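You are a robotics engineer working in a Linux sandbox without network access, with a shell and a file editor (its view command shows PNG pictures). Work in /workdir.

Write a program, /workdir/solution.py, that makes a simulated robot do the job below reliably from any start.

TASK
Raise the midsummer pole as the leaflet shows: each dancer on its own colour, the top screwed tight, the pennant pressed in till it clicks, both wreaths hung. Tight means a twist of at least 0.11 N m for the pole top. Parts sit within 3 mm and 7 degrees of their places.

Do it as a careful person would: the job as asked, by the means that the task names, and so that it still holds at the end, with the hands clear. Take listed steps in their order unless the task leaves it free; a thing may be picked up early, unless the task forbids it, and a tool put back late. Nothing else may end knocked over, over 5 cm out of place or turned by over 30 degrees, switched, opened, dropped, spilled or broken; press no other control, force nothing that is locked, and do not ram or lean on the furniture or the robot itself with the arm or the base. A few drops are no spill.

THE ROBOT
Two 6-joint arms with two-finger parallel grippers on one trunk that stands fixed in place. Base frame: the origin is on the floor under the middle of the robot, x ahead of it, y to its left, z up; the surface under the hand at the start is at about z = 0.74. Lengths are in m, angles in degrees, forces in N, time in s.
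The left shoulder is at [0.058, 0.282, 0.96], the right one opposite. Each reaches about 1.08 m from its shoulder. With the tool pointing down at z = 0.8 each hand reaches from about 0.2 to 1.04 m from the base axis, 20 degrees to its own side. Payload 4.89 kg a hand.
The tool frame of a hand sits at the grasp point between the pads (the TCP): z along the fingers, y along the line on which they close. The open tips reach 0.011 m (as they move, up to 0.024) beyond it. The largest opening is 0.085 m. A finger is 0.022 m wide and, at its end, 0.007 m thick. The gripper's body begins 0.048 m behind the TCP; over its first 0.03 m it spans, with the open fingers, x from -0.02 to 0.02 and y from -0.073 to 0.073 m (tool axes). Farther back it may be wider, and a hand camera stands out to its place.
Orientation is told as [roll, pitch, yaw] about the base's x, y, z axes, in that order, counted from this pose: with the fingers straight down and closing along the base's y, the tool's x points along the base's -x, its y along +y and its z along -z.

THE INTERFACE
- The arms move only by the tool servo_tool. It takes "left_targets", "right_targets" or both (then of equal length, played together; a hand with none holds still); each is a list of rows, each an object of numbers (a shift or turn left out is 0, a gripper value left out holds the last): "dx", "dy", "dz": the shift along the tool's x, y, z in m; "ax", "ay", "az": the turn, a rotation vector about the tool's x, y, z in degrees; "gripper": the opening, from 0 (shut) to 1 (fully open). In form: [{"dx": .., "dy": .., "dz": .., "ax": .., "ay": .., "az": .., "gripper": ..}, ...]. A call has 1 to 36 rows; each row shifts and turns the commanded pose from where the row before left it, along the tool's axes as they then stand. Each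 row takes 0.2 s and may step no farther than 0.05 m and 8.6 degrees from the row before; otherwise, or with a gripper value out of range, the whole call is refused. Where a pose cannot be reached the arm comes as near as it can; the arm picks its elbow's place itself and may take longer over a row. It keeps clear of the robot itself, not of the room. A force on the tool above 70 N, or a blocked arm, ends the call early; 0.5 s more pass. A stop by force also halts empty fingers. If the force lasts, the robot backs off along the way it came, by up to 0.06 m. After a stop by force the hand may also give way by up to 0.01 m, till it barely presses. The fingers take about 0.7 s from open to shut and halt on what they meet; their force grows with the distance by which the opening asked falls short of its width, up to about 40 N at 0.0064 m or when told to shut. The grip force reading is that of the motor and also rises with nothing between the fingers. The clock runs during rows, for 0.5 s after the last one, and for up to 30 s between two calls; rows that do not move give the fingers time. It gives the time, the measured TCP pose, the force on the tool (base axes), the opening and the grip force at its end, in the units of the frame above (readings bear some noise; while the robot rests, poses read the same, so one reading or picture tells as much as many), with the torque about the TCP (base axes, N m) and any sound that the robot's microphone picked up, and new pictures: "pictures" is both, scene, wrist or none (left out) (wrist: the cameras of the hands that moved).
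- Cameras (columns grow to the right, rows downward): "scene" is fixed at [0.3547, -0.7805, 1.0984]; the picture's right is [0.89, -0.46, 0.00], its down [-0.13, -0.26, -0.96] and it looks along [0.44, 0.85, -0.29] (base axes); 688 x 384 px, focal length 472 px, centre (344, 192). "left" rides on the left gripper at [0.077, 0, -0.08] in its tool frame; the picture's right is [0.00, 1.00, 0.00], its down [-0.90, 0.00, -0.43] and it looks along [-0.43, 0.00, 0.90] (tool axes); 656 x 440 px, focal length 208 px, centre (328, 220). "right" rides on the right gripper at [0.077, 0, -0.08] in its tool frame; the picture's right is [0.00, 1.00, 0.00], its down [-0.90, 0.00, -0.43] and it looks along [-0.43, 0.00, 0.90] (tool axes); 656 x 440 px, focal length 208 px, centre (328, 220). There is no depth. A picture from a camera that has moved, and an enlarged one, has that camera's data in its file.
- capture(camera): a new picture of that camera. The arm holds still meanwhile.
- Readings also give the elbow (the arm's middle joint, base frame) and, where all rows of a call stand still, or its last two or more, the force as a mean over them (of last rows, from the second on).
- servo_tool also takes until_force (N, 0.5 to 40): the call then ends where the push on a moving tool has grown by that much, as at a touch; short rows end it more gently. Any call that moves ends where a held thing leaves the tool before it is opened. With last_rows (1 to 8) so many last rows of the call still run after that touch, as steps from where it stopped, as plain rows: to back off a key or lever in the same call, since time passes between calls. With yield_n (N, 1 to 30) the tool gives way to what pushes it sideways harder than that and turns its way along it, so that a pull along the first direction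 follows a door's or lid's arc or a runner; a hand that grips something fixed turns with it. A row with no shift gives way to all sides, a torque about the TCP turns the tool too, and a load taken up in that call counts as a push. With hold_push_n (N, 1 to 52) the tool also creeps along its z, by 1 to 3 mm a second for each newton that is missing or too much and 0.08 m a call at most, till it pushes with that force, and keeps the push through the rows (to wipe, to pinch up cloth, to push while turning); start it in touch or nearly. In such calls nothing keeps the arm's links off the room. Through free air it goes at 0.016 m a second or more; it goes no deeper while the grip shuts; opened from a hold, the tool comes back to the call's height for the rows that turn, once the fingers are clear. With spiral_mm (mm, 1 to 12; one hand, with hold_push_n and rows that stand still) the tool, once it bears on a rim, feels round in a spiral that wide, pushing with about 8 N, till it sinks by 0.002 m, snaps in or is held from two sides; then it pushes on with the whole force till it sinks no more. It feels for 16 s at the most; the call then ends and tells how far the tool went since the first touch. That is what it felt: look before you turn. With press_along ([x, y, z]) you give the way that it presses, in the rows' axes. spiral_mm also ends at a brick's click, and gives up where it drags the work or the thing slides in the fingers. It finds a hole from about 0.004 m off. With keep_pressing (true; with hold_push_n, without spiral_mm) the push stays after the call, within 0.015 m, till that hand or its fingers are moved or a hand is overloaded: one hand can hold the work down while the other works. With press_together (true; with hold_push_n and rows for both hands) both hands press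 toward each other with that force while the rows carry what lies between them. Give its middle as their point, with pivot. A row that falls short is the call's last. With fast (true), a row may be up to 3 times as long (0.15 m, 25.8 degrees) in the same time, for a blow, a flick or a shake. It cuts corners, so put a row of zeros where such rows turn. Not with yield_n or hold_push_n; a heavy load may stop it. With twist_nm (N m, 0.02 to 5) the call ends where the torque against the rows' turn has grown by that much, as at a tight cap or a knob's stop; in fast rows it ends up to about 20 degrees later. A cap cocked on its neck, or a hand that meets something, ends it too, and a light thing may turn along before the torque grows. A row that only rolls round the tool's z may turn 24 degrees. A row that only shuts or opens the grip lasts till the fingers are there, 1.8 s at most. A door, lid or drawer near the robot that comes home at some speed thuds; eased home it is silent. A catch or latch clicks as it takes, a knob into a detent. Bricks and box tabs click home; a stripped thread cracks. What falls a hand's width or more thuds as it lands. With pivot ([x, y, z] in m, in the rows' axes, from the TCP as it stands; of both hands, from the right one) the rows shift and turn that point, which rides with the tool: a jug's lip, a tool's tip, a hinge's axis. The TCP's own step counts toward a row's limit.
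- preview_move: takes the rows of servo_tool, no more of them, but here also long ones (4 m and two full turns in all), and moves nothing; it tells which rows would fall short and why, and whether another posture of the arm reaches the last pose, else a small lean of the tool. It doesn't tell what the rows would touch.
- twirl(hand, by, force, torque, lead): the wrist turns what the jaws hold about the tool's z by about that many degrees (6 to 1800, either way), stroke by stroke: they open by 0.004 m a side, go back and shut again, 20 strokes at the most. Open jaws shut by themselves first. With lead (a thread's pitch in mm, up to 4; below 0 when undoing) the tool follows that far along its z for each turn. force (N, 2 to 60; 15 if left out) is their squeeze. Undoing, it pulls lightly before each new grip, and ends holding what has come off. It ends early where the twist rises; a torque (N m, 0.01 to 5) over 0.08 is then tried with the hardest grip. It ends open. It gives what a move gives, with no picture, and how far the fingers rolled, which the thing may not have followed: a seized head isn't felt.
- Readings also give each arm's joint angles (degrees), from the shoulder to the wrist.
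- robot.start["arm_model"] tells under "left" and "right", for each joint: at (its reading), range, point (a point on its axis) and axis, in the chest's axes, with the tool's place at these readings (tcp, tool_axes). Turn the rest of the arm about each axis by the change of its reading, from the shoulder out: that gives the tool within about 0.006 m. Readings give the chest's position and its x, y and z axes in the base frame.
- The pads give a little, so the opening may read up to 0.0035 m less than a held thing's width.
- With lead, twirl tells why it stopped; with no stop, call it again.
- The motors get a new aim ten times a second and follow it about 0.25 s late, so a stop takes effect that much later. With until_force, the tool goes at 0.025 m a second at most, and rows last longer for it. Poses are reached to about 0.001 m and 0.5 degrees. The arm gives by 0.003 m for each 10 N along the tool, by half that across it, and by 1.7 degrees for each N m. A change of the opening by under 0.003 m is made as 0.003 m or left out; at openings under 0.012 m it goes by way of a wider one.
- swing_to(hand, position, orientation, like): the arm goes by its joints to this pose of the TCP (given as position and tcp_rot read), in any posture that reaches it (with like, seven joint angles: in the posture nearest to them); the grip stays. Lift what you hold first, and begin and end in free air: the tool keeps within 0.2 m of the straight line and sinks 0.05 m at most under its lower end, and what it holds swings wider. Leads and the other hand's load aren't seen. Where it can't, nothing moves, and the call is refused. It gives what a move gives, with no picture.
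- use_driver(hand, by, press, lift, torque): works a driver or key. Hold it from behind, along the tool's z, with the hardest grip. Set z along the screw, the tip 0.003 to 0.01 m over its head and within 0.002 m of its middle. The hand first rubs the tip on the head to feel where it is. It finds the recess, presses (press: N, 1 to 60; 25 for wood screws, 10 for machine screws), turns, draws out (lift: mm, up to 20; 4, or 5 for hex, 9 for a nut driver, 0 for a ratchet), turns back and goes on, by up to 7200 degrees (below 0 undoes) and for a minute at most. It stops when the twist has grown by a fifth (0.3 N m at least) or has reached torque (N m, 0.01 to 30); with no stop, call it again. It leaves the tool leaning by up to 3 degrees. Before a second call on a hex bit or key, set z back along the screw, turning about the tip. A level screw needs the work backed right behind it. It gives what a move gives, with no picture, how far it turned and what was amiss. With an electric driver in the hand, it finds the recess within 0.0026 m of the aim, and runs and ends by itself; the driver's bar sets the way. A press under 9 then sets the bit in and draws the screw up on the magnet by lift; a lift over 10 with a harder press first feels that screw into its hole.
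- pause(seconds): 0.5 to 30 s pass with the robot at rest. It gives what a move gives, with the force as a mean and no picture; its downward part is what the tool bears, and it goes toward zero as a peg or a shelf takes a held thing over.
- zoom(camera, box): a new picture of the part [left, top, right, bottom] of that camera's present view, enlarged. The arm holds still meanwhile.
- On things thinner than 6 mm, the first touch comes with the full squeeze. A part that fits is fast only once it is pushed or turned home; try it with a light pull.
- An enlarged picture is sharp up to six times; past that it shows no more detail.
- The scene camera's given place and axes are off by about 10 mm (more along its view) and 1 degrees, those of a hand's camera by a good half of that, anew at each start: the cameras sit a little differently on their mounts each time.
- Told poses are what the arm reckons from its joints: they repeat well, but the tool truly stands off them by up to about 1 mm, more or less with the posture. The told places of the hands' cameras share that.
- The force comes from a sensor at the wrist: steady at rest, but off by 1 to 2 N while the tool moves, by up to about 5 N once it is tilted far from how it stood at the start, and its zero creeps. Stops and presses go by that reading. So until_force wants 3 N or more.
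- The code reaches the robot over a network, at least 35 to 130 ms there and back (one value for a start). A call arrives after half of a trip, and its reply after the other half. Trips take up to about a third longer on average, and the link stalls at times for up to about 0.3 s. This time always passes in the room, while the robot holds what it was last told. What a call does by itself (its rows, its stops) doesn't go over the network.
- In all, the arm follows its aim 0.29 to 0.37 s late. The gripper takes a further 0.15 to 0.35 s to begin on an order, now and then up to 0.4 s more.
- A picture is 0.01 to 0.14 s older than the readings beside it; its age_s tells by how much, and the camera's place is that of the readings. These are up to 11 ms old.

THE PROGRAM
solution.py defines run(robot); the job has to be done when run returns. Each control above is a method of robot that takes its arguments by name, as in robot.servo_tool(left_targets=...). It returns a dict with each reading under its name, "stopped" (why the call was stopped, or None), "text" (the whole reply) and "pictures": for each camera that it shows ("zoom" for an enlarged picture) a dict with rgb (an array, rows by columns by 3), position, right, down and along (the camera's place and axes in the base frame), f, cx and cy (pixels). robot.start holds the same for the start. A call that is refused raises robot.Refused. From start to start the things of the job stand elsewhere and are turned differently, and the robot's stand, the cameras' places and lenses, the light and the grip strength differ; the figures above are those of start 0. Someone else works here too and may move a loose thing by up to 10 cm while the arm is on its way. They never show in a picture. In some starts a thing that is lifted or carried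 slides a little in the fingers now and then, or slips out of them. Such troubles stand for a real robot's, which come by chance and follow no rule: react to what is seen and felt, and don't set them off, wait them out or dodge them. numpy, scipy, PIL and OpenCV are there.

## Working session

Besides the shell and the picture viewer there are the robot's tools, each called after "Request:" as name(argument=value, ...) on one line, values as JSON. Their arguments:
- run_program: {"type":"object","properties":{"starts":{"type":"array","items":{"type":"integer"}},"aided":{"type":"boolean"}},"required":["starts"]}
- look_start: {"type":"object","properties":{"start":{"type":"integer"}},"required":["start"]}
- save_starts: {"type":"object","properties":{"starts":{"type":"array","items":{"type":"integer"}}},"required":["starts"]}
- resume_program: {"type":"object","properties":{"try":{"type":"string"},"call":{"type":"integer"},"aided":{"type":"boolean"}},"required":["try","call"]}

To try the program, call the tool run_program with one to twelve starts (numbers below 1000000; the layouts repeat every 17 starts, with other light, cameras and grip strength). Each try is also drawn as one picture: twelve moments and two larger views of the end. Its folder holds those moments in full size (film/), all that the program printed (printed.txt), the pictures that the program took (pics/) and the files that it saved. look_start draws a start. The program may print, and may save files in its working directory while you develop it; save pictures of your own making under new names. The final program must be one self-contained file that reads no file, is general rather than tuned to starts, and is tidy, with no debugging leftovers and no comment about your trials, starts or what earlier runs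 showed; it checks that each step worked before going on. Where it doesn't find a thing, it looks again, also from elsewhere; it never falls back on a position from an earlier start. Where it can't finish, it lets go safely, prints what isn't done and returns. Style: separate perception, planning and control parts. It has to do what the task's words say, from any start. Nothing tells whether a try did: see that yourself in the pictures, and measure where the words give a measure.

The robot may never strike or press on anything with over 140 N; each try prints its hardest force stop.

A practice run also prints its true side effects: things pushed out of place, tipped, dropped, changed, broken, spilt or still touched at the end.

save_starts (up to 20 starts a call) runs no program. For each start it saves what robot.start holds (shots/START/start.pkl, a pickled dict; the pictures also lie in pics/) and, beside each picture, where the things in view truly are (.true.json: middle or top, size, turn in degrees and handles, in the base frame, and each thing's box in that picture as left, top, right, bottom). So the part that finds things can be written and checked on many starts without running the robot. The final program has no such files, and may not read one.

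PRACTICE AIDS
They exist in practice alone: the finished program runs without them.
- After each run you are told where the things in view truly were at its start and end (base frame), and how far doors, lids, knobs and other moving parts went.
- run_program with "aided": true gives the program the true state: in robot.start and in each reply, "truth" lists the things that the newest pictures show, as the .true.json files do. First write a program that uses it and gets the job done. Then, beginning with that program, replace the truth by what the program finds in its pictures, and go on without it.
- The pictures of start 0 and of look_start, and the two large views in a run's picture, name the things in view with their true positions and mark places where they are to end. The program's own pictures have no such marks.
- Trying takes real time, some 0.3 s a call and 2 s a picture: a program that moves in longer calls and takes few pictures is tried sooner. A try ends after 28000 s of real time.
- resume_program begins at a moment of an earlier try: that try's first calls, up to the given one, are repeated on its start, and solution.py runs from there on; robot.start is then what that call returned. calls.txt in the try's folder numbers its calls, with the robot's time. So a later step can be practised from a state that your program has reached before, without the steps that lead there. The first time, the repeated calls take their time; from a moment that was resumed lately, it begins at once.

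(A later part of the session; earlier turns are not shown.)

```bash
cd /workdir && cat src/g_job.py
```

```text
# =============================================================================
# THE JOB
# =============================================================================
TABLE_BOX = (138, 15, 518, 270)     # the part of a hand's picture that shows the table from an outlook
OUTLOOKS = [("right", 0.70, -0.33, 0), ("right", 0.70, -0.07, 0), ("left", 0.70, 0.19, 0), ("left", 0.70, 0.47, 0)]
FURTHER_OUTLOOKS = [("right", 0.80, -0.45, 50), ("right", 0.78, 0.08, -50), ("left", 0.78, 0.0, 50),
                    ("left", 0.82, 0.30, 0), ("left", 0.80, 0.62, -50)]
SEEN = 0.6                          # the least merit of a fit that is trusted
SAG = 0.013                         # room under a carried part, in case it slides in the fingers
LEAD, TWIST = 0.00125, 0.18         # the thread's lead, and the twist to which the top is tightened (N m)
# Offsets, in steps of its play, for a part that will not go in: along the line of sight, and across it.
RETRIES = [(0, 0), (-1, 0), (1, 0), (0, 0), (0, 1), (0, -1), (-2, 0), (2, 0), (-1, 1), (1, -1), (1, 1), (-1, -1)]
LAST_TOUCHES = {**{name: f"turning the {name} outward" for name in DANCERS},
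                "top": "tightening the top", "pennant": "pressing the pennant home"}
MOST_STEPS, MOST_MISHAPS = 90, 12


class Job:
    """Sees, plans and acts, step by step, and checks each step."""

    def __init__(self, robot):
        readings = dict(robot.start)
        self.robot = robot
        self.hands = {side: Hand(robot, side, readings) for side in SIDES}
        self.eyes = {side: Eye(robot, self.hands[side]) for side in SIDES}
        self.scene = Scene()
        self.site = None            # where the foot is to stand
        self.attempt = None         # the grip that is being tried
        self.origin = None          # the grip by which the held part was taken, and the pose from which
        self.surveyed = False

    # ----- getting about

    def travel(self, hand, goal, scene=None):
        """Takes a hand to a pose through free air, once the other one is out of the way."""
        scene = scene or self.scene
        other = self.hands[other_side(hand.side)]
        for mover, there in ((other, scene.stays[other.side]), (hand, goal)):
            if gap(mover.aim, there)[0] > 0.01 or mover is hand:
                load = None
                if mover.holds:
                    load = apply(mover.held, PARTS[mover.holds].model.cloud[::3])
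                    load = np.vstack([load] + [load[::2] - SAG * tool[2, :3] for tool in (mover.aim, there)])
                legs = scene.room(mover.side).route(mover.aim, there, mover.opening, load)
                if legs is None:
                    raise Mishap(f"the {mover.side} arm finds no free way")
                mover.follow(legs)

    # ----- looking

    def survey(self, outlooks):
        """Pictures of the table from above: enlarged ones, and whole ones."""
        near, wide = [], []
        for side, x, y, yaw in outlooks:
            tool = outlook(self.scene, side, x, y, yaw)
            if tool is not None:
                self.travel(self.hands[side], tool)
                near.append(self.eyes[side].view(TABLE_BOX))
                wide.append(self.eyes[side].view())
        return near, wide

    def calibrate(self, side):
        """Works out a camera's mount by looking at the foot from all sides, well above all that is not yet known."""
        hand, eye, scene = self.hands[side], self.eyes[side], self.scene
        aloft, sightings = scene.copy(), []
        aloft.table += 0.215
        for tool in calibration_poses(aloft, side):
            self.travel(hand, tool, aloft)
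            view = eye.view_of("foot", scene.frames["foot"], 0.03)
            found = find(screened([view], scene, "foot"), scene, "foot", around(scene.frames["foot"][:3, 3], 0.09))
            found = found and fit_part([view], "foot", found.frame, (0.015, 0.015, 0.015, 2, 2, 2), COARSE)
            if found and found.support > 0.4:
                sightings.append((view.tool, inverse(view.camera) @ found.frame))
        height_spread = 0.0002 if self.eyes[other_side(side)].calibrated else 0.003
        solved = calibrate(side, sightings, scene.frames["foot"], height_spread)
        if solved is None:
            raise Mishap("the pictures of the foot do not agree")
        eye.mount, hand.errors, scene.frames["foot"] = solved
        eye.calibrated, hand.aim = True, corrected(side, hand.aim, hand.errors)
        scene.table = scene.frames["foot"][2, 3]

    def take_stock(self):
        """Looks over the table, and finds each thing that is not where it was believed to be."""
        scene = self.scene
        near, wide = self.survey(OUTLOOKS)
        if not all(eye.calibrated for eye in self.eyes.values()):
            scene.frames.clear()
            if self.seek(["leaflet", "foot"], near, wide).count("foot"):
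                self.seek(["foot"], *self.survey(FURTHER_OUTLOOKS))
            for side in SIDES:
                if "foot" in scene.frames and not self.eyes[side].calibrated:
                    self.calibrate(side)
                    for view in (view for view in near + wide if view.side == side):
                        view.camera = corrected(side, view.tool, self.hands[side].errors) @ self.eyes[side].mount
            scene.frames.clear()
        else:
            self.forget_moved(near)
        if set(self.seek(SEARCH_ORDER, near, wide)) - set(FIXTURES):
            self.surveyed = True
            more_near, more_wide = self.survey(FURTHER_OUTLOOKS)
            missing = set(self.seek(SEARCH_ORDER, near + more_near, wide + more_wide)) - set(FIXTURES)
            if missing:
                raise Mishap("not found: " + ", ".join(sorted(missing)))
        self.surveyed = True

    def forget_moved(self, views):
        """Gives up the places of loose parts that are gone from them, and of fitted ones that are seen elsewhere."""
        scene = self.scene
        if "foot" in scene.frames:
            found = find(screened(views, scene, "foot", *scene.fitted), scene, "foot",
                         around(scene.frames["foot"][:3, 3], 0.2))
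            if found:
                scene.move_foot(found.frame)
        for name in ORDER:
            if name in scene.frames and looks_gone(views, scene, name):
                if name not in scene.fitted or merit_of(find_anywhere(views, scene, name, True)) > 1.2:
                    scene.forget(name)

    def seek(self, names, near, wide):
        """Finds those of the things whose places are not known; gives the names of those still missing."""
        scene = self.scene
        for name in names:
            if name not in scene.frames:
                found = find_anywhere(wide if name == "leaflet" else near, scene, name, fallen=self.surveyed)
                if found:
                    scene.frames[name] = found.frame
            if name == "foot" and name in scene.frames:
                self.note_seated([other for other in ORDER if other in names], near)
        left, right = WREATHS
        if left in scene.frames and right in scene.frames and not {left, right} & set(scene.fitted):
            scene.frames[right], scene.frames[left] = sorted((scene.frames[left], scene.frames[right]),
                                                             key=lambda frame: frame[1, 3])
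        return [name for name in names if name not in scene.frames]

    def note_seated(self, names, views):
        scene = self.scene
        for name in names:
            found = name not in scene.frames and scene.has_seat(name) and find_seated(views, scene, name)
            if found:
                scene.frames[name] = PARTS[name].squared(found.frame)
                scene.fitted.append(name)

    def look_at(self, hand, name, spread, frame=None):
        """A close look at a thing that is not in the hand. Gives its Fit, or None if it isn't there."""
        frame = self.scene.frames[name] if frame is None else frame
        view = self.eyes[hand.side].view_of(name, frame)
        spread = KEYED if name == "pole" and frame[2, 2] > 0.9 else spread
        found = fit_nearby(screened([view], self.scene, name), name, frame, spread)
        found.facing = facing_of(view, found.frame) if name in DANCERS else None
        return found if merit_of(found) > SEEN else None

    def look_at_foot(self, hand):
        """Notes how the foot has shifted, if it is in sight."""
        frame = self.scene.frames["foot"]
        views = screened([self.eyes[hand.side].view_of("foot", frame)], self.scene, "foot")
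        found = fit_part(views, "foot", frame, ON_LEVEL, COARSE)
        if merit_of(found) > 1.2:
            self.scene.move_foot(found.frame)
        elif hand.aim[2, 2] < -0.7 and resemblance(views, PARTS["foot"].model, frame) < 0.75:
            raise Mishap("the foot is not where it was")

    def look_at_parent(self, hand, name):
        """Notes how the part stands on which this one belongs."""
        parent = PARTS[name].parent
        if parent == "foot":
            return self.look_at_foot(hand)
        found = self.look_at(hand, parent, SHAKEN if name in WREATHS else IN_SEAT)
        if name in WREATHS and not (found and found.proof > 0.5):
            raise Mishap("the crossbar is not where it was")
        if found:
            self.scene.frames[parent] = found.frame

    def look_at_face(self, hand, name, rolls):
        """Looks down on a fitted dancer at one roll of the wrist after another; gives its heading, or None."""
        for roll in sorted(set(rolls), key=lambda roll: abs(roll - hand.roll)):
            hand.roll_by(roll - hand.roll, 20)
            found = self.look_at(hand, name, IN_SEAT)
            if found is None:
                raise Mishap(f"the {name} is not in its place")
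            self.scene.frames[name] = PARTS[name].squared(pose(found.frame[:3, 3]))
            if found.facing is not None:
                return found.facing
        return None

    def crossbar_gave_way(self, hand, way):
        """Whether the crossbar is seen to have been pushed along that way."""
        found = self.look_at(hand, "crossbar", SHAKEN)
        return not (found and found.proof > 0.45 and (found.frame - self.scene.frames["crossbar"])[:3, 3] @ way < 0.002)

    def look_in_hand(self, hand, grip):
        """Notes how the held part sits in the fingers."""
        frame = hand.tool @ hand.held
        view = self.eyes[hand.side].view_of(hand.holds, frame)
        found = pose_in_hand(view, hand.holds, frame, grip.point)
        if found.support > 0.4:
            hand.held = inverse(view.tool) @ found.frame

    # ----- taking and putting

    def grasp(self, hand, name, carry):
        """Shuts the fingers on a thing. Tells False, having touched nothing, if it needs a new plan."""
        scene, grip = self.scene, carry.grip
        planned, back, wide = scene.frames[name], stand_off(name, grip), grip.width + carry.spare
        self.attempt = attempt_of(name, hand.side, grip)
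        self.travel(hand, backed(planned @ grip.tool, back))
        hand.open(wide)
        if name == "foot" or name in scene.fitted:
            self.look_at_foot(hand)
        if name != "foot":
            found = self.look_at(hand, name, IN_SEAT if name in scene.fitted else ON_LEVEL)
            if found:
                scene.frames[name] = found.frame
            elif name not in scene.fitted:
                scene.forget(name)
                raise Mishap(f"the {name} is not where it was")
        if gap(scene.frames[name], planned)[0] > 0.006 or gap(scene.frames[name], planned)[1] > 8:
            return False
        tool = scene.frames[name] @ grip.tool
        hand.move(backed(tool, back))
        self.reach_in(hand, tool, back, wide)
        hand.shut()
        if abs(hand.opening - grip.width) > 0.004:
            raise Mishap(f"the fingers missed the {name}")
        return True

    def reach_in(self, hand, tool, back, wide):
        """Feels the open fingers forward to the pose."""
        hand.way_out = wide, back
        if hand.feel(back * tool[:3, 2], 5):
            short = gap(hand.tool, tool)[0]
            if short > 0.003:
                hand.way_out = wide, back - short
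                raise Mishap("the fingers met something on their way")
            hand.move(backed(hand.aim, 0.001), 0.25)

    def lift(self, hand, name, grip):
        frame = self.scene.frames[name]
        hand.holds, hand.held, self.origin = name, inverse(hand.tool) @ frame, (grip, frame)
        hand.way_out = grip.width + 0.008, stand_off(name, grip)
        self.scene.forget(name)
        if hand.feel(lift_for(name) * Z, 12):
            hand.rest()
            raise Mishap(f"the {name} is stuck")

    def feel_in(self, hand, tool, way, entry, spiral=True):
        """Feels the held part along the way till it bears, with the tool at that pose; tells whether it got there."""
        def short():
            return (tool[:3, 3] - hand.tool[:3, 3]) @ way

        hand.trim(shifted(tool, -(entry + 0.003) * way))
        bears = hand.feel((entry + 0.008) * way, 4, 0.002)
        for angle in (4, -8, 12, -16, 8) if hand.holds in ("pole", "crossbar") else ():
            if short() > 0.003:
                hand.waggle(way, (hand.tool @ hand.held)[:3, 3], angle)
        if short() > 0.003 and spiral:
            hand.spiral(way)
        if bears and short() <= 0.003:
            return True
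        hand.move(shifted(hand.aim, -(entry + 0.014 - short()) * way), 0.25)
        return False

    def slip_on(self, hand, tool, way, entry):
        """Slips an eyelet over its pin, in two stages; tells whether it went on.

        The pole gives way to less force than can be felt, so it is watched."""
        hand.trim(shifted(tool, -(entry + 0.003) * way))
        for stage in (0.011, entry - 0.008):
            stopped = hand.feel(stage * way, 4, 0.002)
            hand.rest()
            if stopped or self.crossbar_gave_way(hand, way):
                hand.move(shifted(tool, -(entry + 0.014) * way), 0.15)
                return False
        hand.move(shifted(hand.aim, -0.003 * Z), 0.25)
        return True

    def set_down(self, hand, grip, goal):
        """Puts the held part on the table, or into the rack."""
        name, planned = hand.holds, goal @ grip.tool
        part, racked = PARTS[name], name in ("pole", "pennant") and goal[2, 2] > 0.9
        self.travel(hand, shifted(planned, (0.025 + 0.019 * racked) * Z))
        self.look_in_hand(hand, grip)
        goal = part.nearest(planned @ hand.held, goal)
        if racked:
            if not self.feel_in(hand, goal @ inverse(hand.held), -Z, 0.019):
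                raise Mishap(f"the {name} does not go back")
        else:
            hand.move(shifted(goal @ inverse(hand.held), 0.008 * Z))
            hand.feel(-0.014 * Z, 3, 0.002)
        hand.let_go()
        found = self.look_at(hand, name, ON_LEVEL, goal)
        if found is None:
            raise Mishap(f"the {name} did not stay where it was put")
< truncated lines 295-301 >
...e, carry.grip)
            self.set_down(hand, carry.grip, carry.goal)

    def slide_foot(self, carry):
        """Drags the foot to its site."""
        hand, scene = self.hands[carry.side], self.scene
        if self.grasp(hand, "pole" if "pole" in scene.fitted else "foot", carry):
            start = scene.frames["foot"]
            tool = inverse(start) @ shifted(hand.aim, 0.0005 * Z)
            hand.follow([[between(start, carry.goal, share) @ tool for share in np.linspace(0, 1, 9)]], 0.3)
            scene.move_foot(carry.goal)
            hand.let_go()
            self.look_at_foot(hand)

    def seating(self, hand, planned):
        """The tool's pose, near the planned one, at which the held part sits in its place; and the way in."""
        seats, way = self.scene.seats(hand.holds)
        return PARTS[hand.holds].nearest(planned @ hand.held, seats[0]) @ inverse(hand.held), way

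    def insert(self, hand, grip, planned):
        """Brings the held part before its place, lines it up by sight, and feels it in."""
        name, taken = hand.holds, hand.held
        entry, stiff = PARTS[name].entry, PARTS[name].stiff
        tool, way = self.seating(hand, planned)
        self.travel(hand, shifted(tool, -hover_for(name) * way))
        self.look_in_hand(hand, grip)
        self.look_at_foot(hand)
        tool, way = self.seating(hand, planned)
        if gap(tool, planned)[0] > 0.025 or gap(tool, planned)[1] > 15:
            if putting_cost(self.scene.room(hand.side, PARTS[name].parent), name, tool, way,
                            grip._replace(tool=np.eye(4)), hover_for(name)) == np.inf:
                raise Mishap(f"the {name} cannot be put in as it is held")
        if name == "crossbar":
            aside = -np.sign(tool[0, 1]) * 0.028 * tool[:3, 1]
            hand.move(shifted(tool, aside - (entry + 0.014) * way))
            self.look_at_parent(hand, name)
        for count, offset in enumerate(RETRIES):
            hand.move(shifted(self.seating(hand, planned)[0], -(entry + 0.014) * way))
            if count % 4 == 3:
                hand.held = taken
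            self.look_in_hand(hand, grip)
            if name != "crossbar":
                self.look_at_parent(hand, name)
            tool, way = self.seating(hand, planned)
            sight = (tool @ hand.held)[:3, 3] + EYE * Z * (name in WREATHS) - (tool @ CAMERA)[:3, 3]
            tool = shifted(tool, axes_from(way, sight)[:, [1, 0]] @ offset * PARTS[name].play - stiff * way)
            spiral = name != "pennant" and (name != "top" or count % 4 == 3)
            if (self.slip_on(hand, tool, way, entry) if name in WREATHS
                    else self.feel_in(hand, tool, way, entry - stiff, spiral)):
                return
        hand.move(shifted(tool, -hover_for(name) * way), 0.25)
        raise Mishap(f"the {name} does not go in")

    def fit_in(self, name, carry):
        """Takes a part to its place, and checks that it sits there."""
        hand, part, grip, scene = self.hands[carry.side], PARTS[name], carry.grip, self.scene
        if not self.grasp(hand, name, carry):
            return
        self.lift(hand, name, grip)
        self.insert(hand, grip, carry.goal @ grip.tool)
        frame = hand.tool @ hand.held
        hand.let_go()
        if part.parent == "foot":
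            self.look_at_foot(hand)
        seat = part.nearest(frame, scene.seats(name)[0][0])
        seat = shifted(seat, (part.stiff - 0.003 * (name in WREATHS)) * Z)
        found = self.look_at(hand, name, ANYHOW if name in WREATHS else IN_SEAT, seat)
        if found is None:
            raise Mishap(f"the {name} is not in its place")
        scene.frames[name] = part.squared(found.frame)
        if gap(found.frame, seat)[0] < 0.006:
            scene.fitted.append(name)

    # ----- the last touches

    def turn_dancer(self, name):
        """Turns a fitted dancer on its peg till it looks outward."""
        scene = self.scene
        handy = min(SIDES, key=lambda side: gap(self.hands[side].aim, scene.frames[name])[0])
        turning = best_turning(scene, name, handy)
        if not (turning and self.face_outward(name, *turning)):
            print(f"The {name} may not look outward.")
        scene.finished.add(name)

    def face_outward(self, name, side, low, high):
        """Looks and turns by turns, with the wrist's roll between low and high; tells whether it succeeded."""
        scene, hand, grip = self.scene, self.hands[side], TURN_GRIP
        back, wide = stand_off(name, grip), grip.width + 0.008
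        over = backed(scene.frames[name] @ grip.tool, back)
        outward = heading(scene.frames[name][:3, 3] - scene.frames["foot"][:3, 3])
        front = heading(rolled(side, over, 0)[:3, 0]) - outward
        rolls = [np.clip(wrap(front + aside), low, high) for aside in (0, 120, -120)]
        self.travel(hand, rolled(side, over, min(rolls, key=lambda roll: abs(roll - hand.roll))))
        for _ in range(4):
            facing = self.look_at_face(hand, name, rolls)
            if facing is None or abs(wrap(facing - outward)) < 3.5:
                return facing is not None
            angle = np.clip(wrap(facing - outward), low - high, high - low)
            first = np.clip(rolls[0] - angle, max(low, low - angle), min(high, high - angle))
            hand.open(wide)
            hand.roll_by(first - hand.roll, 20)
            tool = rolled(side, scene.frames[name] @ grip.tool, first)
            hand.move(backed(tool, back))
            self.reach_in(hand, tool, back, wide)
            hand.shut()
            hand.roll_by(angle, 12)
            hand.let_go()
        return False

    def press_home(self, hand):
        """Pushes down, harder step by step, till there is a click or the push is firm; tells whether it clicked."""
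        start, unloaded = hand.aim, hand.read("wrist_force")[2]
        for depth in np.arange(0.002, 0.021, 0.002):
            hand.play([shifted(start, -depth * Z)] * 2)
            if hand.heard("snap", "click"):
                return True
            if hand.read("wrist_force")[2] - unloaded > 34:
                break
        return False

    def press_pennant(self):
        """Presses the pennant home with the shut fingers."""
        scene = self.scene
        knob = apply(scene.frames["pennant"], (0, 0, PENNANT_HEIGHT))
        side, tool = best_press(scene, knob + (tip_reach(0) + 0.02) * Z)
        hand = self.hands[side]
        self.travel(hand, shifted(tool, 0.03 * Z))
        found = self.look_at(hand, "top", IN_SEAT)
        if found is None:
            raise Mishap("the top is not on the pole")
        hand.shut()
        seat = pose(apply(found.frame, (0, 0, TOP_HEIGHT - SOCKET)), scene.frames["pennant"][:3, :3])
        home = pose(seat[:3, 3] + (PENNANT_HEIGHT + tip_reach(0)) * Z, tool[:3, :3])
        hand.trim(shifted(home, 0.012 * Z))
        hand.way_out = 0.0, 0.045
        if not hand.feel(-0.016 * Z, 4, 0.002):
            scene.forget("pennant")
            raise Mishap("the pennant is not in the top")
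        pressed = self.press_home(hand) or hand.tool[2, 3] - home[2, 3] < 0.002
        hand.let_go()
        if not pressed or self.look_at(hand, "pennant", IN_SEAT, seat) is None:
            raise Mishap("the pennant does not go home")
        scene.frames["pennant"] = seat
        scene.finished.add("pennant")

    def nip_up(self, hand, axis, idle):
        """Turns the top on in small steps; tells whether it has then been twisted tight."""
        twists = []
        while len(twists) < 8 and hand.roll < 165:
            hand.roll_by(5, 2.5)
            twists.append(hand.read("moment") @ axis - idle)
            if len(twists) > 1 and min(twists[-2:]) > TWIST:
                return True
        return len(twists) > 5 and np.mean(twists[-4:]) > 0.75 * TWIST

    def screw_down(self, hand, place, axis, wide):
        """Turns the top, stroke by stroke, till it is tight. If that comes too soon, it is eased back once."""
        angle, eased_back = 0.0, False
        for _ in range(9):
            idle, first = hand.read("moment") @ axis, hand.roll
            hand.shut()
            if abs(hand.opening - SCREW_GRIP.width) > 0.004:
                raise Mishap("the fingers missed the top")
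            seated = hand.roll_by(150 - hand.roll, 10, hold_push_n=3, twist_nm=0.06)
            tight = seated and self.nip_up(hand, axis, idle)
            if tight and angle < 300 and not eased_back:
                hand.roll_by(-160 - hand.roll, 10)
                tight, eased_back = False, True
            angle += hand.roll - first
            hand.open(wide)
            if tight:
                return
            hand.roll_by(-160 - hand.roll, 22)
            hand.trim(pose(place - min(THREAD_START, LEAD * angle / 360) * axis, axes_from(-axis, hand.aim[:3, 1])))
        raise Mishap("the top does not get tight")

    def tighten(self):
        """Screws the top down with one hand while the other holds the pole."""
        scene = self.scene
        hold = best_screwing(scene)
        if hold is None:
            raise Mishap("the hands cannot reach the pole and its top")
        holder, hand = self.hands[hold.side], self.hands[other_side(hold.side)]
        if not self.grasp(holder, "pole", hold):
            return
        scene.stays[holder.side] = holder.aim
        back, wide = stand_off("top", SCREW_GRIP), SCREW_GRIP.width + 0.008
        self.travel(hand, rolled(hand.side, backed(scene.frames["top"] @ SCREW_GRIP.tool, back), -160))
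        hand.open(wide)
        found = self.look_at(hand, "top", IN_SEAT)
        if found is None:
            raise Mishap("the top is not on the pole")
        place, axis = apply(found.frame, SCREW_GRIP.tool[:3, 3]), scene.frames["pole"][:3, 2]
        tool = pose(place, axes_from(-axis, hand.aim[:3, 1]))
        hand.trim(backed(tool, back))
        self.reach_in(hand, tool, back, wide)
        self.screw_down(hand, place, axis, wide)
        hand.let_go()
        holder.let_go()
        scene.stays[hand.side] = hand.aim
        self.travel(holder, parked(holder.side))
        scene.stays = {side: parked(side) for side in SIDES}
        self.look_at_foot(hand)
        self.look_at_parent(hand, "left wreath")
        found = self.look_at(hand, "top", IN_SEAT, shifted(scene.frames["top"], -THREAD_START * axis))
        if found is None:
            raise Mishap("the top is not on the pole")
        scene.frames["top"] = PARTS["top"].squared(found.frame)
        scene.finished.add("top")

    # ----- the order of things

    def bring_foot(self):
        """Does one thing toward having the foot where both hands reach it; tells False if nothing is left to do."""
        scene = self.scene
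        if self.site is not None:
            distance, angle = gap(scene.frames["foot"], self.site)
            if distance < 0.015 and angle < 10:
                return False
        site, blockers = plan_site(scene)
        carry = site is not None and (carry_aside(scene, blockers[0], site[:3, 3]) if blockers
                                      else best_slide(scene, site))
        self.site = site if carry else scene.frames["foot"]
        if carry and blockers:
            self.set_aside(blockers[0], carry)
        elif carry:
            self.slide_foot(carry)
        return True

    def advance(self):
        """Does the next step of the leaflet, or what must be done to make it possible."""
        scene = self.scene
        if self.bring_foot():
            return
        for name in LAST_TOUCHES:
            if name in scene.fitted and name not in scene.finished:
                return (self.turn_dancer(name) if name in DANCERS
                        else self.tighten() if name == "top" else self.press_pennant())
        waiting = [name for name in ORDER if name not in scene.fitted]
        dancers = [name for name in waiting if name in DANCERS]
        early = dancers or ([name for name in waiting if name != "pennant"] if waiting[0] == "pole" else waiting[:1])
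        carries = {name: carry_home(scene, name, limit=7) for name in early}
        for name in early:
            aside = not carries[name] and carry_aside(scene, name)
            if aside:
                return self.set_aside(name, aside)
        options = [(carries.get(name) or carry_home(scene, name, limit=16), name) for name in dancers or waiting[:1]]
        carry, name = min(options, key=lambda option: option[0].cost if option[0] else np.inf)
        if carry is None:
            raise Mishap(f"no hand can bring the {name} to its place")
        self.fit_in(name, carry)

    def left_to_do(self):
        return (["fitting the " + name for name in ORDER if name not in self.scene.fitted]
                + [work for name, work in LAST_TOUCHES.items() if name not in self.scene.finished])

    def empty_hands(self):
        """Puts back what is held, and takes the fingers off everything."""
        scene = self.scene
        for hand in sorted(self.hands.values(), key=lambda hand: hand.aim[2, 2]):
            if hand.holds and self.origin:
                (grip, frame), self.origin = self.origin, None
                self.set_down(hand, grip, frame)
            if hand.holds:
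                self.travel(hand, free_release(scene, hand.side, hand.holds, hand.aim, hand.held))
                hand.feel(-0.04 * Z, 3)
            if hand.way_out:
                hand.let_go()
        for side, hand in self.hands.items():
            if gap(scene.stays[side], parked(side))[0] > 0.01:
                scene.stays[other_side(side)] = self.hands[other_side(side)].aim
                self.travel(hand, parked(side))
                break
        scene.stays = {side: parked(side) for side in SIDES}

    def carry_out(self):
        """Works through the leaflet. After a mishap, and at the end, it looks everything over anew."""
        mishaps, in_doubt, just_looked = 0, True, False
        for _ in range(MOST_STEPS):
            try:
                if mishaps >= MOST_MISHAPS or just_looked and not self.left_to_do():
                    self.empty_hands()
                    self.travel(self.hands["left"], parked("left"))
                    break
                just_looked = in_doubt or not self.left_to_do()
                if just_looked:
                    self.empty_hands()
                    self.take_stock()
                    in_doubt = False
                else:
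                    self.advance()
            except (Mishap, self.robot.Refused) as mishap:
                print("Mishap:", mishap)
                self.scene.failures.append(self.attempt)
                mishaps, in_doubt, just_looked, self.attempt = mishaps + 1, True, False, None
                if mishaps > MOST_MISHAPS + 3:
                    break
        print("Not done: " + ", ".join(self.left_to_do()) if self.left_to_do() else "The pole stands.")


def run(robot):
    Job(robot).carry_out()
```

```bash
cd /workdir && cat src/a_geometry.py src/a2_arm.py src/b_mesh.py src/c_parts.py
```

```text
"""Raises the midsummer pole: dancers, pole, crossbar, top, pennant, wreaths."""
import functools
import itertools
from collections import namedtuple

import cv2
import numpy as np
from scipy import ndimage
from scipy.optimize import least_squares
from scipy.spatial import cKDTree
from scipy.spatial.transform import Rotation

# =============================================================================
# GEOMETRY: poses are 4 x 4 matrices, lengths in m, angles in degrees
# =============================================================================
MM = 0.001
X, Y, Z = np.eye(3)
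DOWN = np.diag([-1.0, 1.0, -1.0])       # tool axes at roll = pitch = yaw = 0


def norm(v):
    return float(np.linalg.norm(v))


def unit(v):
    return np.asarray(v, float) / max(norm(v), 1e-12)


def wrap(angle, period=360.0):
    return (angle + period / 2) % period - period / 2


def heading(v):
    return float(np.degrees(np.arctan2(v[1], v[0])))


def level(angle):
    """The level unit vector with that heading."""
    return np.array([np.cos(np.radians(angle)), np.sin(np.radians(angle)), 0.0])


def angle_between(a, b):
    return float(np.degrees(np.arccos(np.clip(unit(a) @ unit(b), -1, 1))))


def turn(axis, angle=1.0):
    """Rotation matrix of the rotation vector axis * angle."""
    return cv2.Rodrigues(np.asarray(axis, float) * np.radians(angle))[0]


def turn_vector(rot):
    return np.degrees(Rotation.from_matrix(rot).as_rotvec())


def turn_onto(a, b):
    """The least rotation that takes direction a to direction b."""
    return turn(unit(np.cross(a, b)), angle_between(a, b))


def pose(place=(0, 0, 0), rot=None):
    out = np.eye(4)
    out[:3, 3] = place
    if rot is not None:
        out[:3, :3] = rot
    return out


def inverse(frame):
    return pose(-frame[:3, :3].T @ frame[:3, 3], frame[:3, :3].T)


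def apply(frame, points):
    return np.asarray(points, float) @ frame[:3, :3].T + frame[:3, 3]


def shifted(frame, shift):
    """The pose moved by a shift given in base axes."""
    return pose(frame[:3, 3] + shift, frame[:3, :3])


def backed(tool, distance):
    """The pose moved back along its own z."""
    return shifted(tool, -distance * tool[:3, 2])


def turned(frame, rot, centre):
    """The pose turned about a point; rot and centre are in base axes."""
    return pose(centre + rot @ (frame[:3, 3] - centre), rot @ frame[:3, :3])


def gap(a, b):
    """Distance and angle between two poses."""
    return norm(a[:3, 3] - b[:3, 3]), norm(turn_vector(a[:3, :3].T @ b[:3, :3]))


def between(a, b, share):
    """The pose that lies that share of the straight way from a to b."""
    rot = a[:3, :3] @ turn(turn_vector(a[:3, :3].T @ b[:3, :3]), share)
    return pose(a[:3, 3] + share * (b[:3, 3] - a[:3, 3]), rot)


def axes_from(z, y):
    """Right-handed axes with this z, and a y as near to the given one as may be."""
    z = unit(z)
    x = unit(np.cross(y, z))
    return np.column_stack([x, np.cross(z, x), z])


def tool_axes(yaw, lean=0.0):
    """Tool pointing down, leaning away from its camera's side by lean."""
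    return turn(Z, yaw) @ turn(Y, -lean) @ DOWN


# =============================================================================
# KINEMATICS of the arms
# =============================================================================
SIDES = {"left": 1, "right": -1}
UPPER_ARM, FOREARM, WRIST_ASIDE, WRIST, HAND = 0.425, 0.392, 0.134, 0.1, 0.242
JOINT_RANGES = np.array([(-110, 110), (-60, 105), (14, 150), (-55, 265), (-62, 62), (-171, 171)])


def other_side(side):
    return "left" if side == "right" else "right"


def shoulder(side):
    return np.array([0.06, 0.42 * SIDES[side], 0.96])


def nearest_joints(side, tool):
    """The joint angles that come nearest to a tool pose, with the elbow up."""
    along = tool[:3, 2]
    wrist = tool[:3, 3] - HAND * along - shoulder(side)
    swing = heading(wrist) + np.degrees(np.arcsin(SIDES[side] * WRIST_ASIDE / max(norm(wrist[:2]), WRIST_ASIDE)))
    ahead, aside = level(swing), level(swing + 90)
    cock, lean = np.arcsin(np.clip(along @ aside, -1, 1)), np.arctan2(along @ ahead, -along[2])
    out, up = wrist @ ahead - WRIST * np.cos(lean), wrist[2] - WRIST * np.sin(lean)
    bend = np.arccos(np.clip((out ** 2 + up ** 2 - UPPER_ARM ** 2 - FOREARM ** 2) / (2 * UPPER_ARM * FOREARM), -1, 1))
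    lift = np.arctan2(out, up) - np.arctan2(FOREARM * np.sin(bend), UPPER_ARM + FOREARM * np.cos(bend))
    link = np.cos(lean) * ahead + np.sin(lean) * Z
    roll = np.arctan2(link @ tool[:3, 1], -link @ tool[:3, 0])
    return np.r_[swing, np.degrees([lift, bend, lift + bend + lean, cock, roll])]


def joints_for(side, tool):
    """The joint angles for a tool pose, or None if it is out of easy reach."""
    if norm((tool[:3, 3] - HAND * tool[:3, 2] - shoulder(side))[:2]) < 0.2:
        return None
    joints = nearest_joints(side, tool)
    return joints if ((joints > JOINT_RANGES[:, 0]) & (joints < JOINT_RANGES[:, 1])).all() else None


def arm_at(side, joints):
    """The tool's pose at these joint angles, and the two ends of each link near it."""
    swing, lift, bend, pitch, cock, roll = joints
    plane = turn(Z, swing)
    elbow = shoulder(side) + UPPER_ARM * plane @ turn(Y, lift)[:, 2]
    knuckle = elbow + FOREARM * plane @ turn(Y, lift + bend)[:, 2]
    wrist_axes = plane @ turn(Y, lift + bend - pitch)
    link, inward = wrist_axes[:, 0], -SIDES[side] * plane[:, 1]
    bracket = knuckle + WRIST_ASIDE * inward
    wrist = bracket + WRIST * link
    rot = wrist_axes @ turn(X, cock) @ DOWN @ turn(Z, roll)
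    links = [(elbow, knuckle), (knuckle - 0.035 * inward, bracket), (bracket - 0.01 * link, wrist),
             (wrist - 0.015 * rot[:, 2], wrist + 0.09 * rot[:, 2])]
    return pose(wrist + HAND * rot[:, 2], rot), np.array(links)


def corrected(side, tool, errors):
    """Where the tool stands that is told to be at that pose, if the joints' readings have these errors."""
    joints = nearest_joints(side, tool)
    return tool @ inverse(arm_at(side, joints)[0]) @ arm_at(side, joints + errors)[0]


# =============================================================================
# MODELS: the parts as coloured triangle meshes (drawn in mm)
# =============================================================================
PAINTS = ("green", "leaf", "wood", "brass", "dark", "skin", "red", "blue", "yellow", "purple", "white",
          "brown", "slate", "hidden")
PAINT = {name: index for index, name in enumerate(PAINTS)}


def skin_over(rings, paints, closed=True):
    """Triangles between successive rings of points; one paint for each band."""
    rings = np.asarray(rings, float)
    count = rings.shape[1]
    here = np.arange(count if closed else count - 1)
    ahead = (here + 1) % count
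    faces, colours = [], []
    for band in range(len(rings) - 1):
        low, high = band * count, (band + 1) * count
        faces += [np.c_[low + here, low + ahead, high + ahead], np.c_[low + here, high + ahead, high + here]]
        colours += [PAINT[paints if isinstance(paints, str) else paints[band]]] * (2 * len(here))
    return rings.reshape(-1, 3), np.vstack(faces), np.array(colours)


def lathe(profile, paints, sides=24):
    """Solid of revolution about z; the profile lists (radius, height) from below."""
    angles = np.arange(sides) * 2 * np.pi / sides
    return skin_over([np.c_[r * np.cos(angles), r * np.sin(angles), np.full(sides, z)] for r, z in profile], paints)


def block(profile, paints):
    """Solid of rectangular section; the profile lists (half length, half width, height)."""
    return skin_over([[(a, b, z), (-a, b, z), (-a, -b, z), (a, -b, z)] for a, b, z in profile], paints)


def box(half_length, half_width, low, high, paint):
    return block([(0, 0, low), (half_length, half_width, low), (half_length, half_width, high), (0, 0, high)], paint)


def torus(radius, tube, paint, sides=24, facets=8):
    angles = np.arange(facets + 1) * 2 * np.pi / facets
    return lathe(zip(radius + tube * np.cos(angles), tube * np.sin(angles)), paint, sides)


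def garland(start, end, tube, turns):
    """Two cords wound about z, from one (radius, height) to another."""
    rings = []
    for t in np.linspace(0, 1, 12 * turns + 1):
        radius, height = np.array(start) * (1 - t) + np.array(end) * t
        out = level(360 * turns * t)
        along = unit(np.cross(Z, out) * 2 * np.pi * radius * turns + Z * (end[1] - start[1]))
        across = np.cross(along, out)
        rings.append([radius * out + Z * height + tube * way for way in (0.8 * out, across, -0.8 * out, -across)])
    return [placed(skin_over(rings, "leaf"), rot=turn(Z, side)) for side in (0, 180)]


def placed(piece, place=(0, 0, 0), rot=None):
    return apply(pose(place, rot), piece[0]), piece[1], piece[2]


class Model:
    """A mesh with its edges, and points spread over its surface."""

    def __init__(self, *pieces):
        points, faces, paints = [], [], []
        for piece_points, piece_faces, piece_paints in pieces:
            _, first, same = np.unique(np.round(piece_points, 5) + 0.0, axis=0, return_index=True, return_inverse=True)
            order = np.argsort(first)
            merged = np.argsort(order)[same.ravel()][piece_faces]
            whole = (merged != np.roll(merged, 1, axis=1)).all(axis=1)
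            faces.append(merged[whole] + sum(map(len, points)))
            paints.append(piece_paints[whole])
            points.append(piece_points[first[order]] * MM)
        self.points, self.faces, self.paints = np.vstack(points), np.vstack(faces), np.concatenate(paints)
        corners = self.points[self.faces]
        normals = np.cross(corners[:, 1] - corners[:, 0], corners[:, 2] - corners[:, 0])
        self.areas = np.linalg.norm(normals, axis=1) / 2
        self.normals = normals / np.maximum(2 * self.areas, 1e-15)[:, None]
        self.middles = corners.mean(axis=1)
        self.centre = (self.points.min(axis=0) + self.points.max(axis=0)) / 2
        self.radius = np.linalg.norm(self.points - self.centre, axis=1).max()
        sharing = {}
        for index, face in enumerate(self.faces):
            for a, b in zip(face, np.roll(face, 1)):
                sharing.setdefault((min(a, b), max(a, b)), []).append(index)
        self.edges = np.array(list(sharing))
        self.edge_faces = np.array([(pair[0], pair[-1]) for pair in sharing.values()])
        self.spots, self.spot_faces = self.spread(700)
        self.cloud = self.spread(int(np.clip(self.areas.sum() / 0.0035 ** 2, 100, 1500)))[0]
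        self.grain = 0.35 * np.sqrt(self.areas.sum() / len(self.cloud))

    def spread(self, count):
        """Points spread evenly over the surface, and the faces they lie on."""
        steps = (np.arange(count) + 0.5) / count
        faces = np.searchsorted(np.cumsum(self.areas) / self.areas.sum(), steps)
        u, v = np.sqrt((np.arange(count) * 0.754877) % 1), (np.arange(count) * 0.569840) % 1
        weights = np.c_[1 - u, u * (1 - v), u * v]
        return np.einsum("nk,nkd->nd", weights, self.points[self.faces[faces]]), faces


COLOURS = ("purple", "red", "blue", "yellow", "white")      # in their order round the foot
PEG_RING, PEG_ANGLES, FOOT_TOP, PEG_TOP = 0.053, (18, 90, 162, 234, 306), 0.022, 0.032
TENON, SHOULDER, STUD_TOP = 0.0175, 0.1675, 0.1915          # heights on the pole
BAR_THICK, PIN_START, PIN_END = 0.012, 0.065, 0.0847
HOOK = 0.0723                                               # from the crossbar's middle to a hung eyelet's
TOP_HEIGHT, SOCKET, PENNANT_HEIGHT = 0.0546, 0.015, 0.063
THREAD_START = 0.0037                                       # how far the top stands over its seat before it is turned
EYE = 0.0353                                                # from a wreath's middle to its eyelet's
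EYES_APART = 42.5                                           # the angle between a dancer's eyes


def foot_model():
    pieces = [lathe([(0, 0), (75, 0), (75, 19.8), (72.8, 22), (0, 22)], "green", 48),
              block([(8.1, 5.1, 22.05), (0, 0, 22.05)], "dark")]
    for colour, angle in zip(COLOURS, PEG_ANGLES):
        place = PEG_RING / MM * level(angle)
        pieces.append(placed(lathe([(15.05, 22.1), (0, 22.1)], colour, 32), place))
        pieces.append(placed(lathe([(4.2, 22), (4.2, 31), (3, 32.2), (0, 32.2)], "hidden", 8), place))
    return Model(*pieces)


def dancer_model(colour):
    profile = [(0, 0), (11.4, 0), (11.38, 17.2), (11.15, 20), (9.7, 29.9), (5.6, 34.8), (8.4, 38.3), (8.88, 46),
               (4, 52.1), (0, 52.1)]
    return Model(lathe(profile, [colour, colour, "dark", colour, colour] + ["skin"] * 4),
                 placed(torus(7.9, 1.32, "leaf", 16, 6), (0, 0, 48.6)))


def pole_model():
    return Model(block([(0, 0, 0), (7, 4, 0), (7.8, 4.8, 1), (7.8, 4.8, 17.5)], "wood"),
                 lathe([(0, 17.5), (10.5, 17.5), (9.5, 167.5), (0, 167.5)], "wood"),
                 box(6.4, 3.8, 167.5, 177.5, "wood"),
                 lathe([(2.95, 177.5), (2.95, 190.2), (1.9, 191.6), (0, 191.6)], "brass", 12),
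                 *garland((9.9, 20.7), (9.55, 163.1), 2.05, 4))


def crossbar_model():
    pin = lathe([(2.85, 65), (2.85, 78), (4, 82.4), (2.5, 84.7), (0, 84.7)], "brass", 12)
    wood = block([(0, 0, 0), (6.85, 4.3, 0), (63.9, 9, 0), (64.9, 10, 1), (64.9, 10, 11), (63.9, 9, 12),
                  (6.85, 4.3, 12), (0, 0, 12)], ["dark"] + ["green"] * 5 + ["dark"])
    return Model(wood, placed(pin, (0, 0, 6), turn(Y, 90)), placed(pin, (0, 0, 6), turn(Y, -90)))


def top_model():
    profile = [(0, 0), (3, 0), (13, 0), (13, 19.7), (8.6, 26.1), (8.6, 42.7), (10.4, 44.7), (10.4, 53.1), (8.9, 54.6),
               (0, 54.6)]
    return Model(lathe(profile, ["dark"] + ["wood"] * 4 + ["brass"] * 4),
                 *garland((9.2, 25.7), (9, 40.7), 1.75, 1))


def cloth(corners, paint):
    """A flat piece, 3 mm thick, in the x-z plane."""
    middle = np.mean(corners, axis=0)
    rings = [[(x, y, z) for x, z in ring] for ring, y in
             (([middle] * 3, 1.5), (corners, 1.5), (corners, -1.5), ([middle] * 3, -1.5))]
    return skin_over(rings, paint)


def pennant_model():
    return Model(lathe([(0, 0), (2.3, 0), (3.1, 0.8), (3.1, 55.8), (4.15, 59.6), (2.4, 63), (0, 63)], "white", 12),
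                 cloth([(3, 29), (52, 43.3), (3, 43.3)], "yellow"), cloth([(3, 43.3), (52, 43.3), (3, 55.8)], "blue"))


def wreath_model():
    """The ring lies in the x-z plane; the eyelet is up, and its bore runs along x."""
    eyelet = lathe([(6.6, -4), (8.2, -4), (8.2, 4), (6.6, 4), (6.6, -4)], "brass", 20)
    pieces = [placed(torus(23.05, 5, "leaf", 16, 8), rot=turn(X, 90)), placed(eyelet, (0, 0, EYE / MM), turn(Y, 90))]
    for index, side in itertools.product(range(8), (90, -90)):
        flower = lathe([(0, 4.1), (3.7, 5.1), (0, 6.1)], "white" if index % 2 else "yellow", 8)
        pieces.append(placed(flower, turn(Y, 45 * index) @ (23.05 * Z), turn(X, side)))
    return Model(*pieces)


def rack_model():
    return Model(box(64, 22, 0, 24, "brown"))


def stand_model():
    pin = lathe([(3, 50), (3, 65), (4, 68), (0, 70)], "brass", 8)
    return Model(box(30, 22, 0, 10, "brown"), box(8, 8, 10, 107, "brown"), box(50, 8, 107, 119, "brown"),
                 placed(pin, (0, 0, 113), turn(Y, 90)), placed(pin, (0, 0, 113), turn(Y, -90)))


def feeder_model():
    return Model(box(60, 54, 0, 74, "slate"), placed(box(38, 57, 74.5, 75.5, "white"), (0, -28, 0)))


def leaflet_model():
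    """The leaning sheet with its large green figures; y points away from the reader."""
    pieces = [placed(box(210, 150, -2, 0, "white"), (0, 150, 0))]
    for x, y, wide, high in ((139, 68, 40, 40), (-160, 194, 36, 21), (20, 33, 30, 16)):
        points, faces, paints = lathe([(1, 0.2), (0, 0.2)], "green")
        pieces.append((points * (wide, high, 1) + (x, y, 0), faces, paints))
    return Model(*[placed(piece, rot=turn(X, 63)) for piece in pieces])


def tip_reach(width):
    """How far the finger tips stand out beyond the TCP at that opening."""
    return np.sqrt(0.057 ** 2 - (width / 2 - 0.005) ** 2) - 0.0325


def pads(width, length):
    half, tip = width / 2 / MM, tip_reach(width) / MM
    return [placed(box(11, 6.5, tip - length, tip, "hidden"), (0, side * (half + 6.5), 0)) for side in (1, -1)]


def fingers_model(width):
    """What the hand puts in its own camera's way (tool frame)."""
    half, tip = width / 2 / MM, tip_reach(width) / MM
    links = [placed(box(16, 17, -90, tip - 35, "hidden"), (0, side * (half + 17), 0)) for side in (1, -1)]
    return Model(box(20, 45, -110, -47, "hidden"), *pads(width, 37), *links)


SLIT = Model(*pads(0.004, 34))      # all that hides a thing as thin as the pennant
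```

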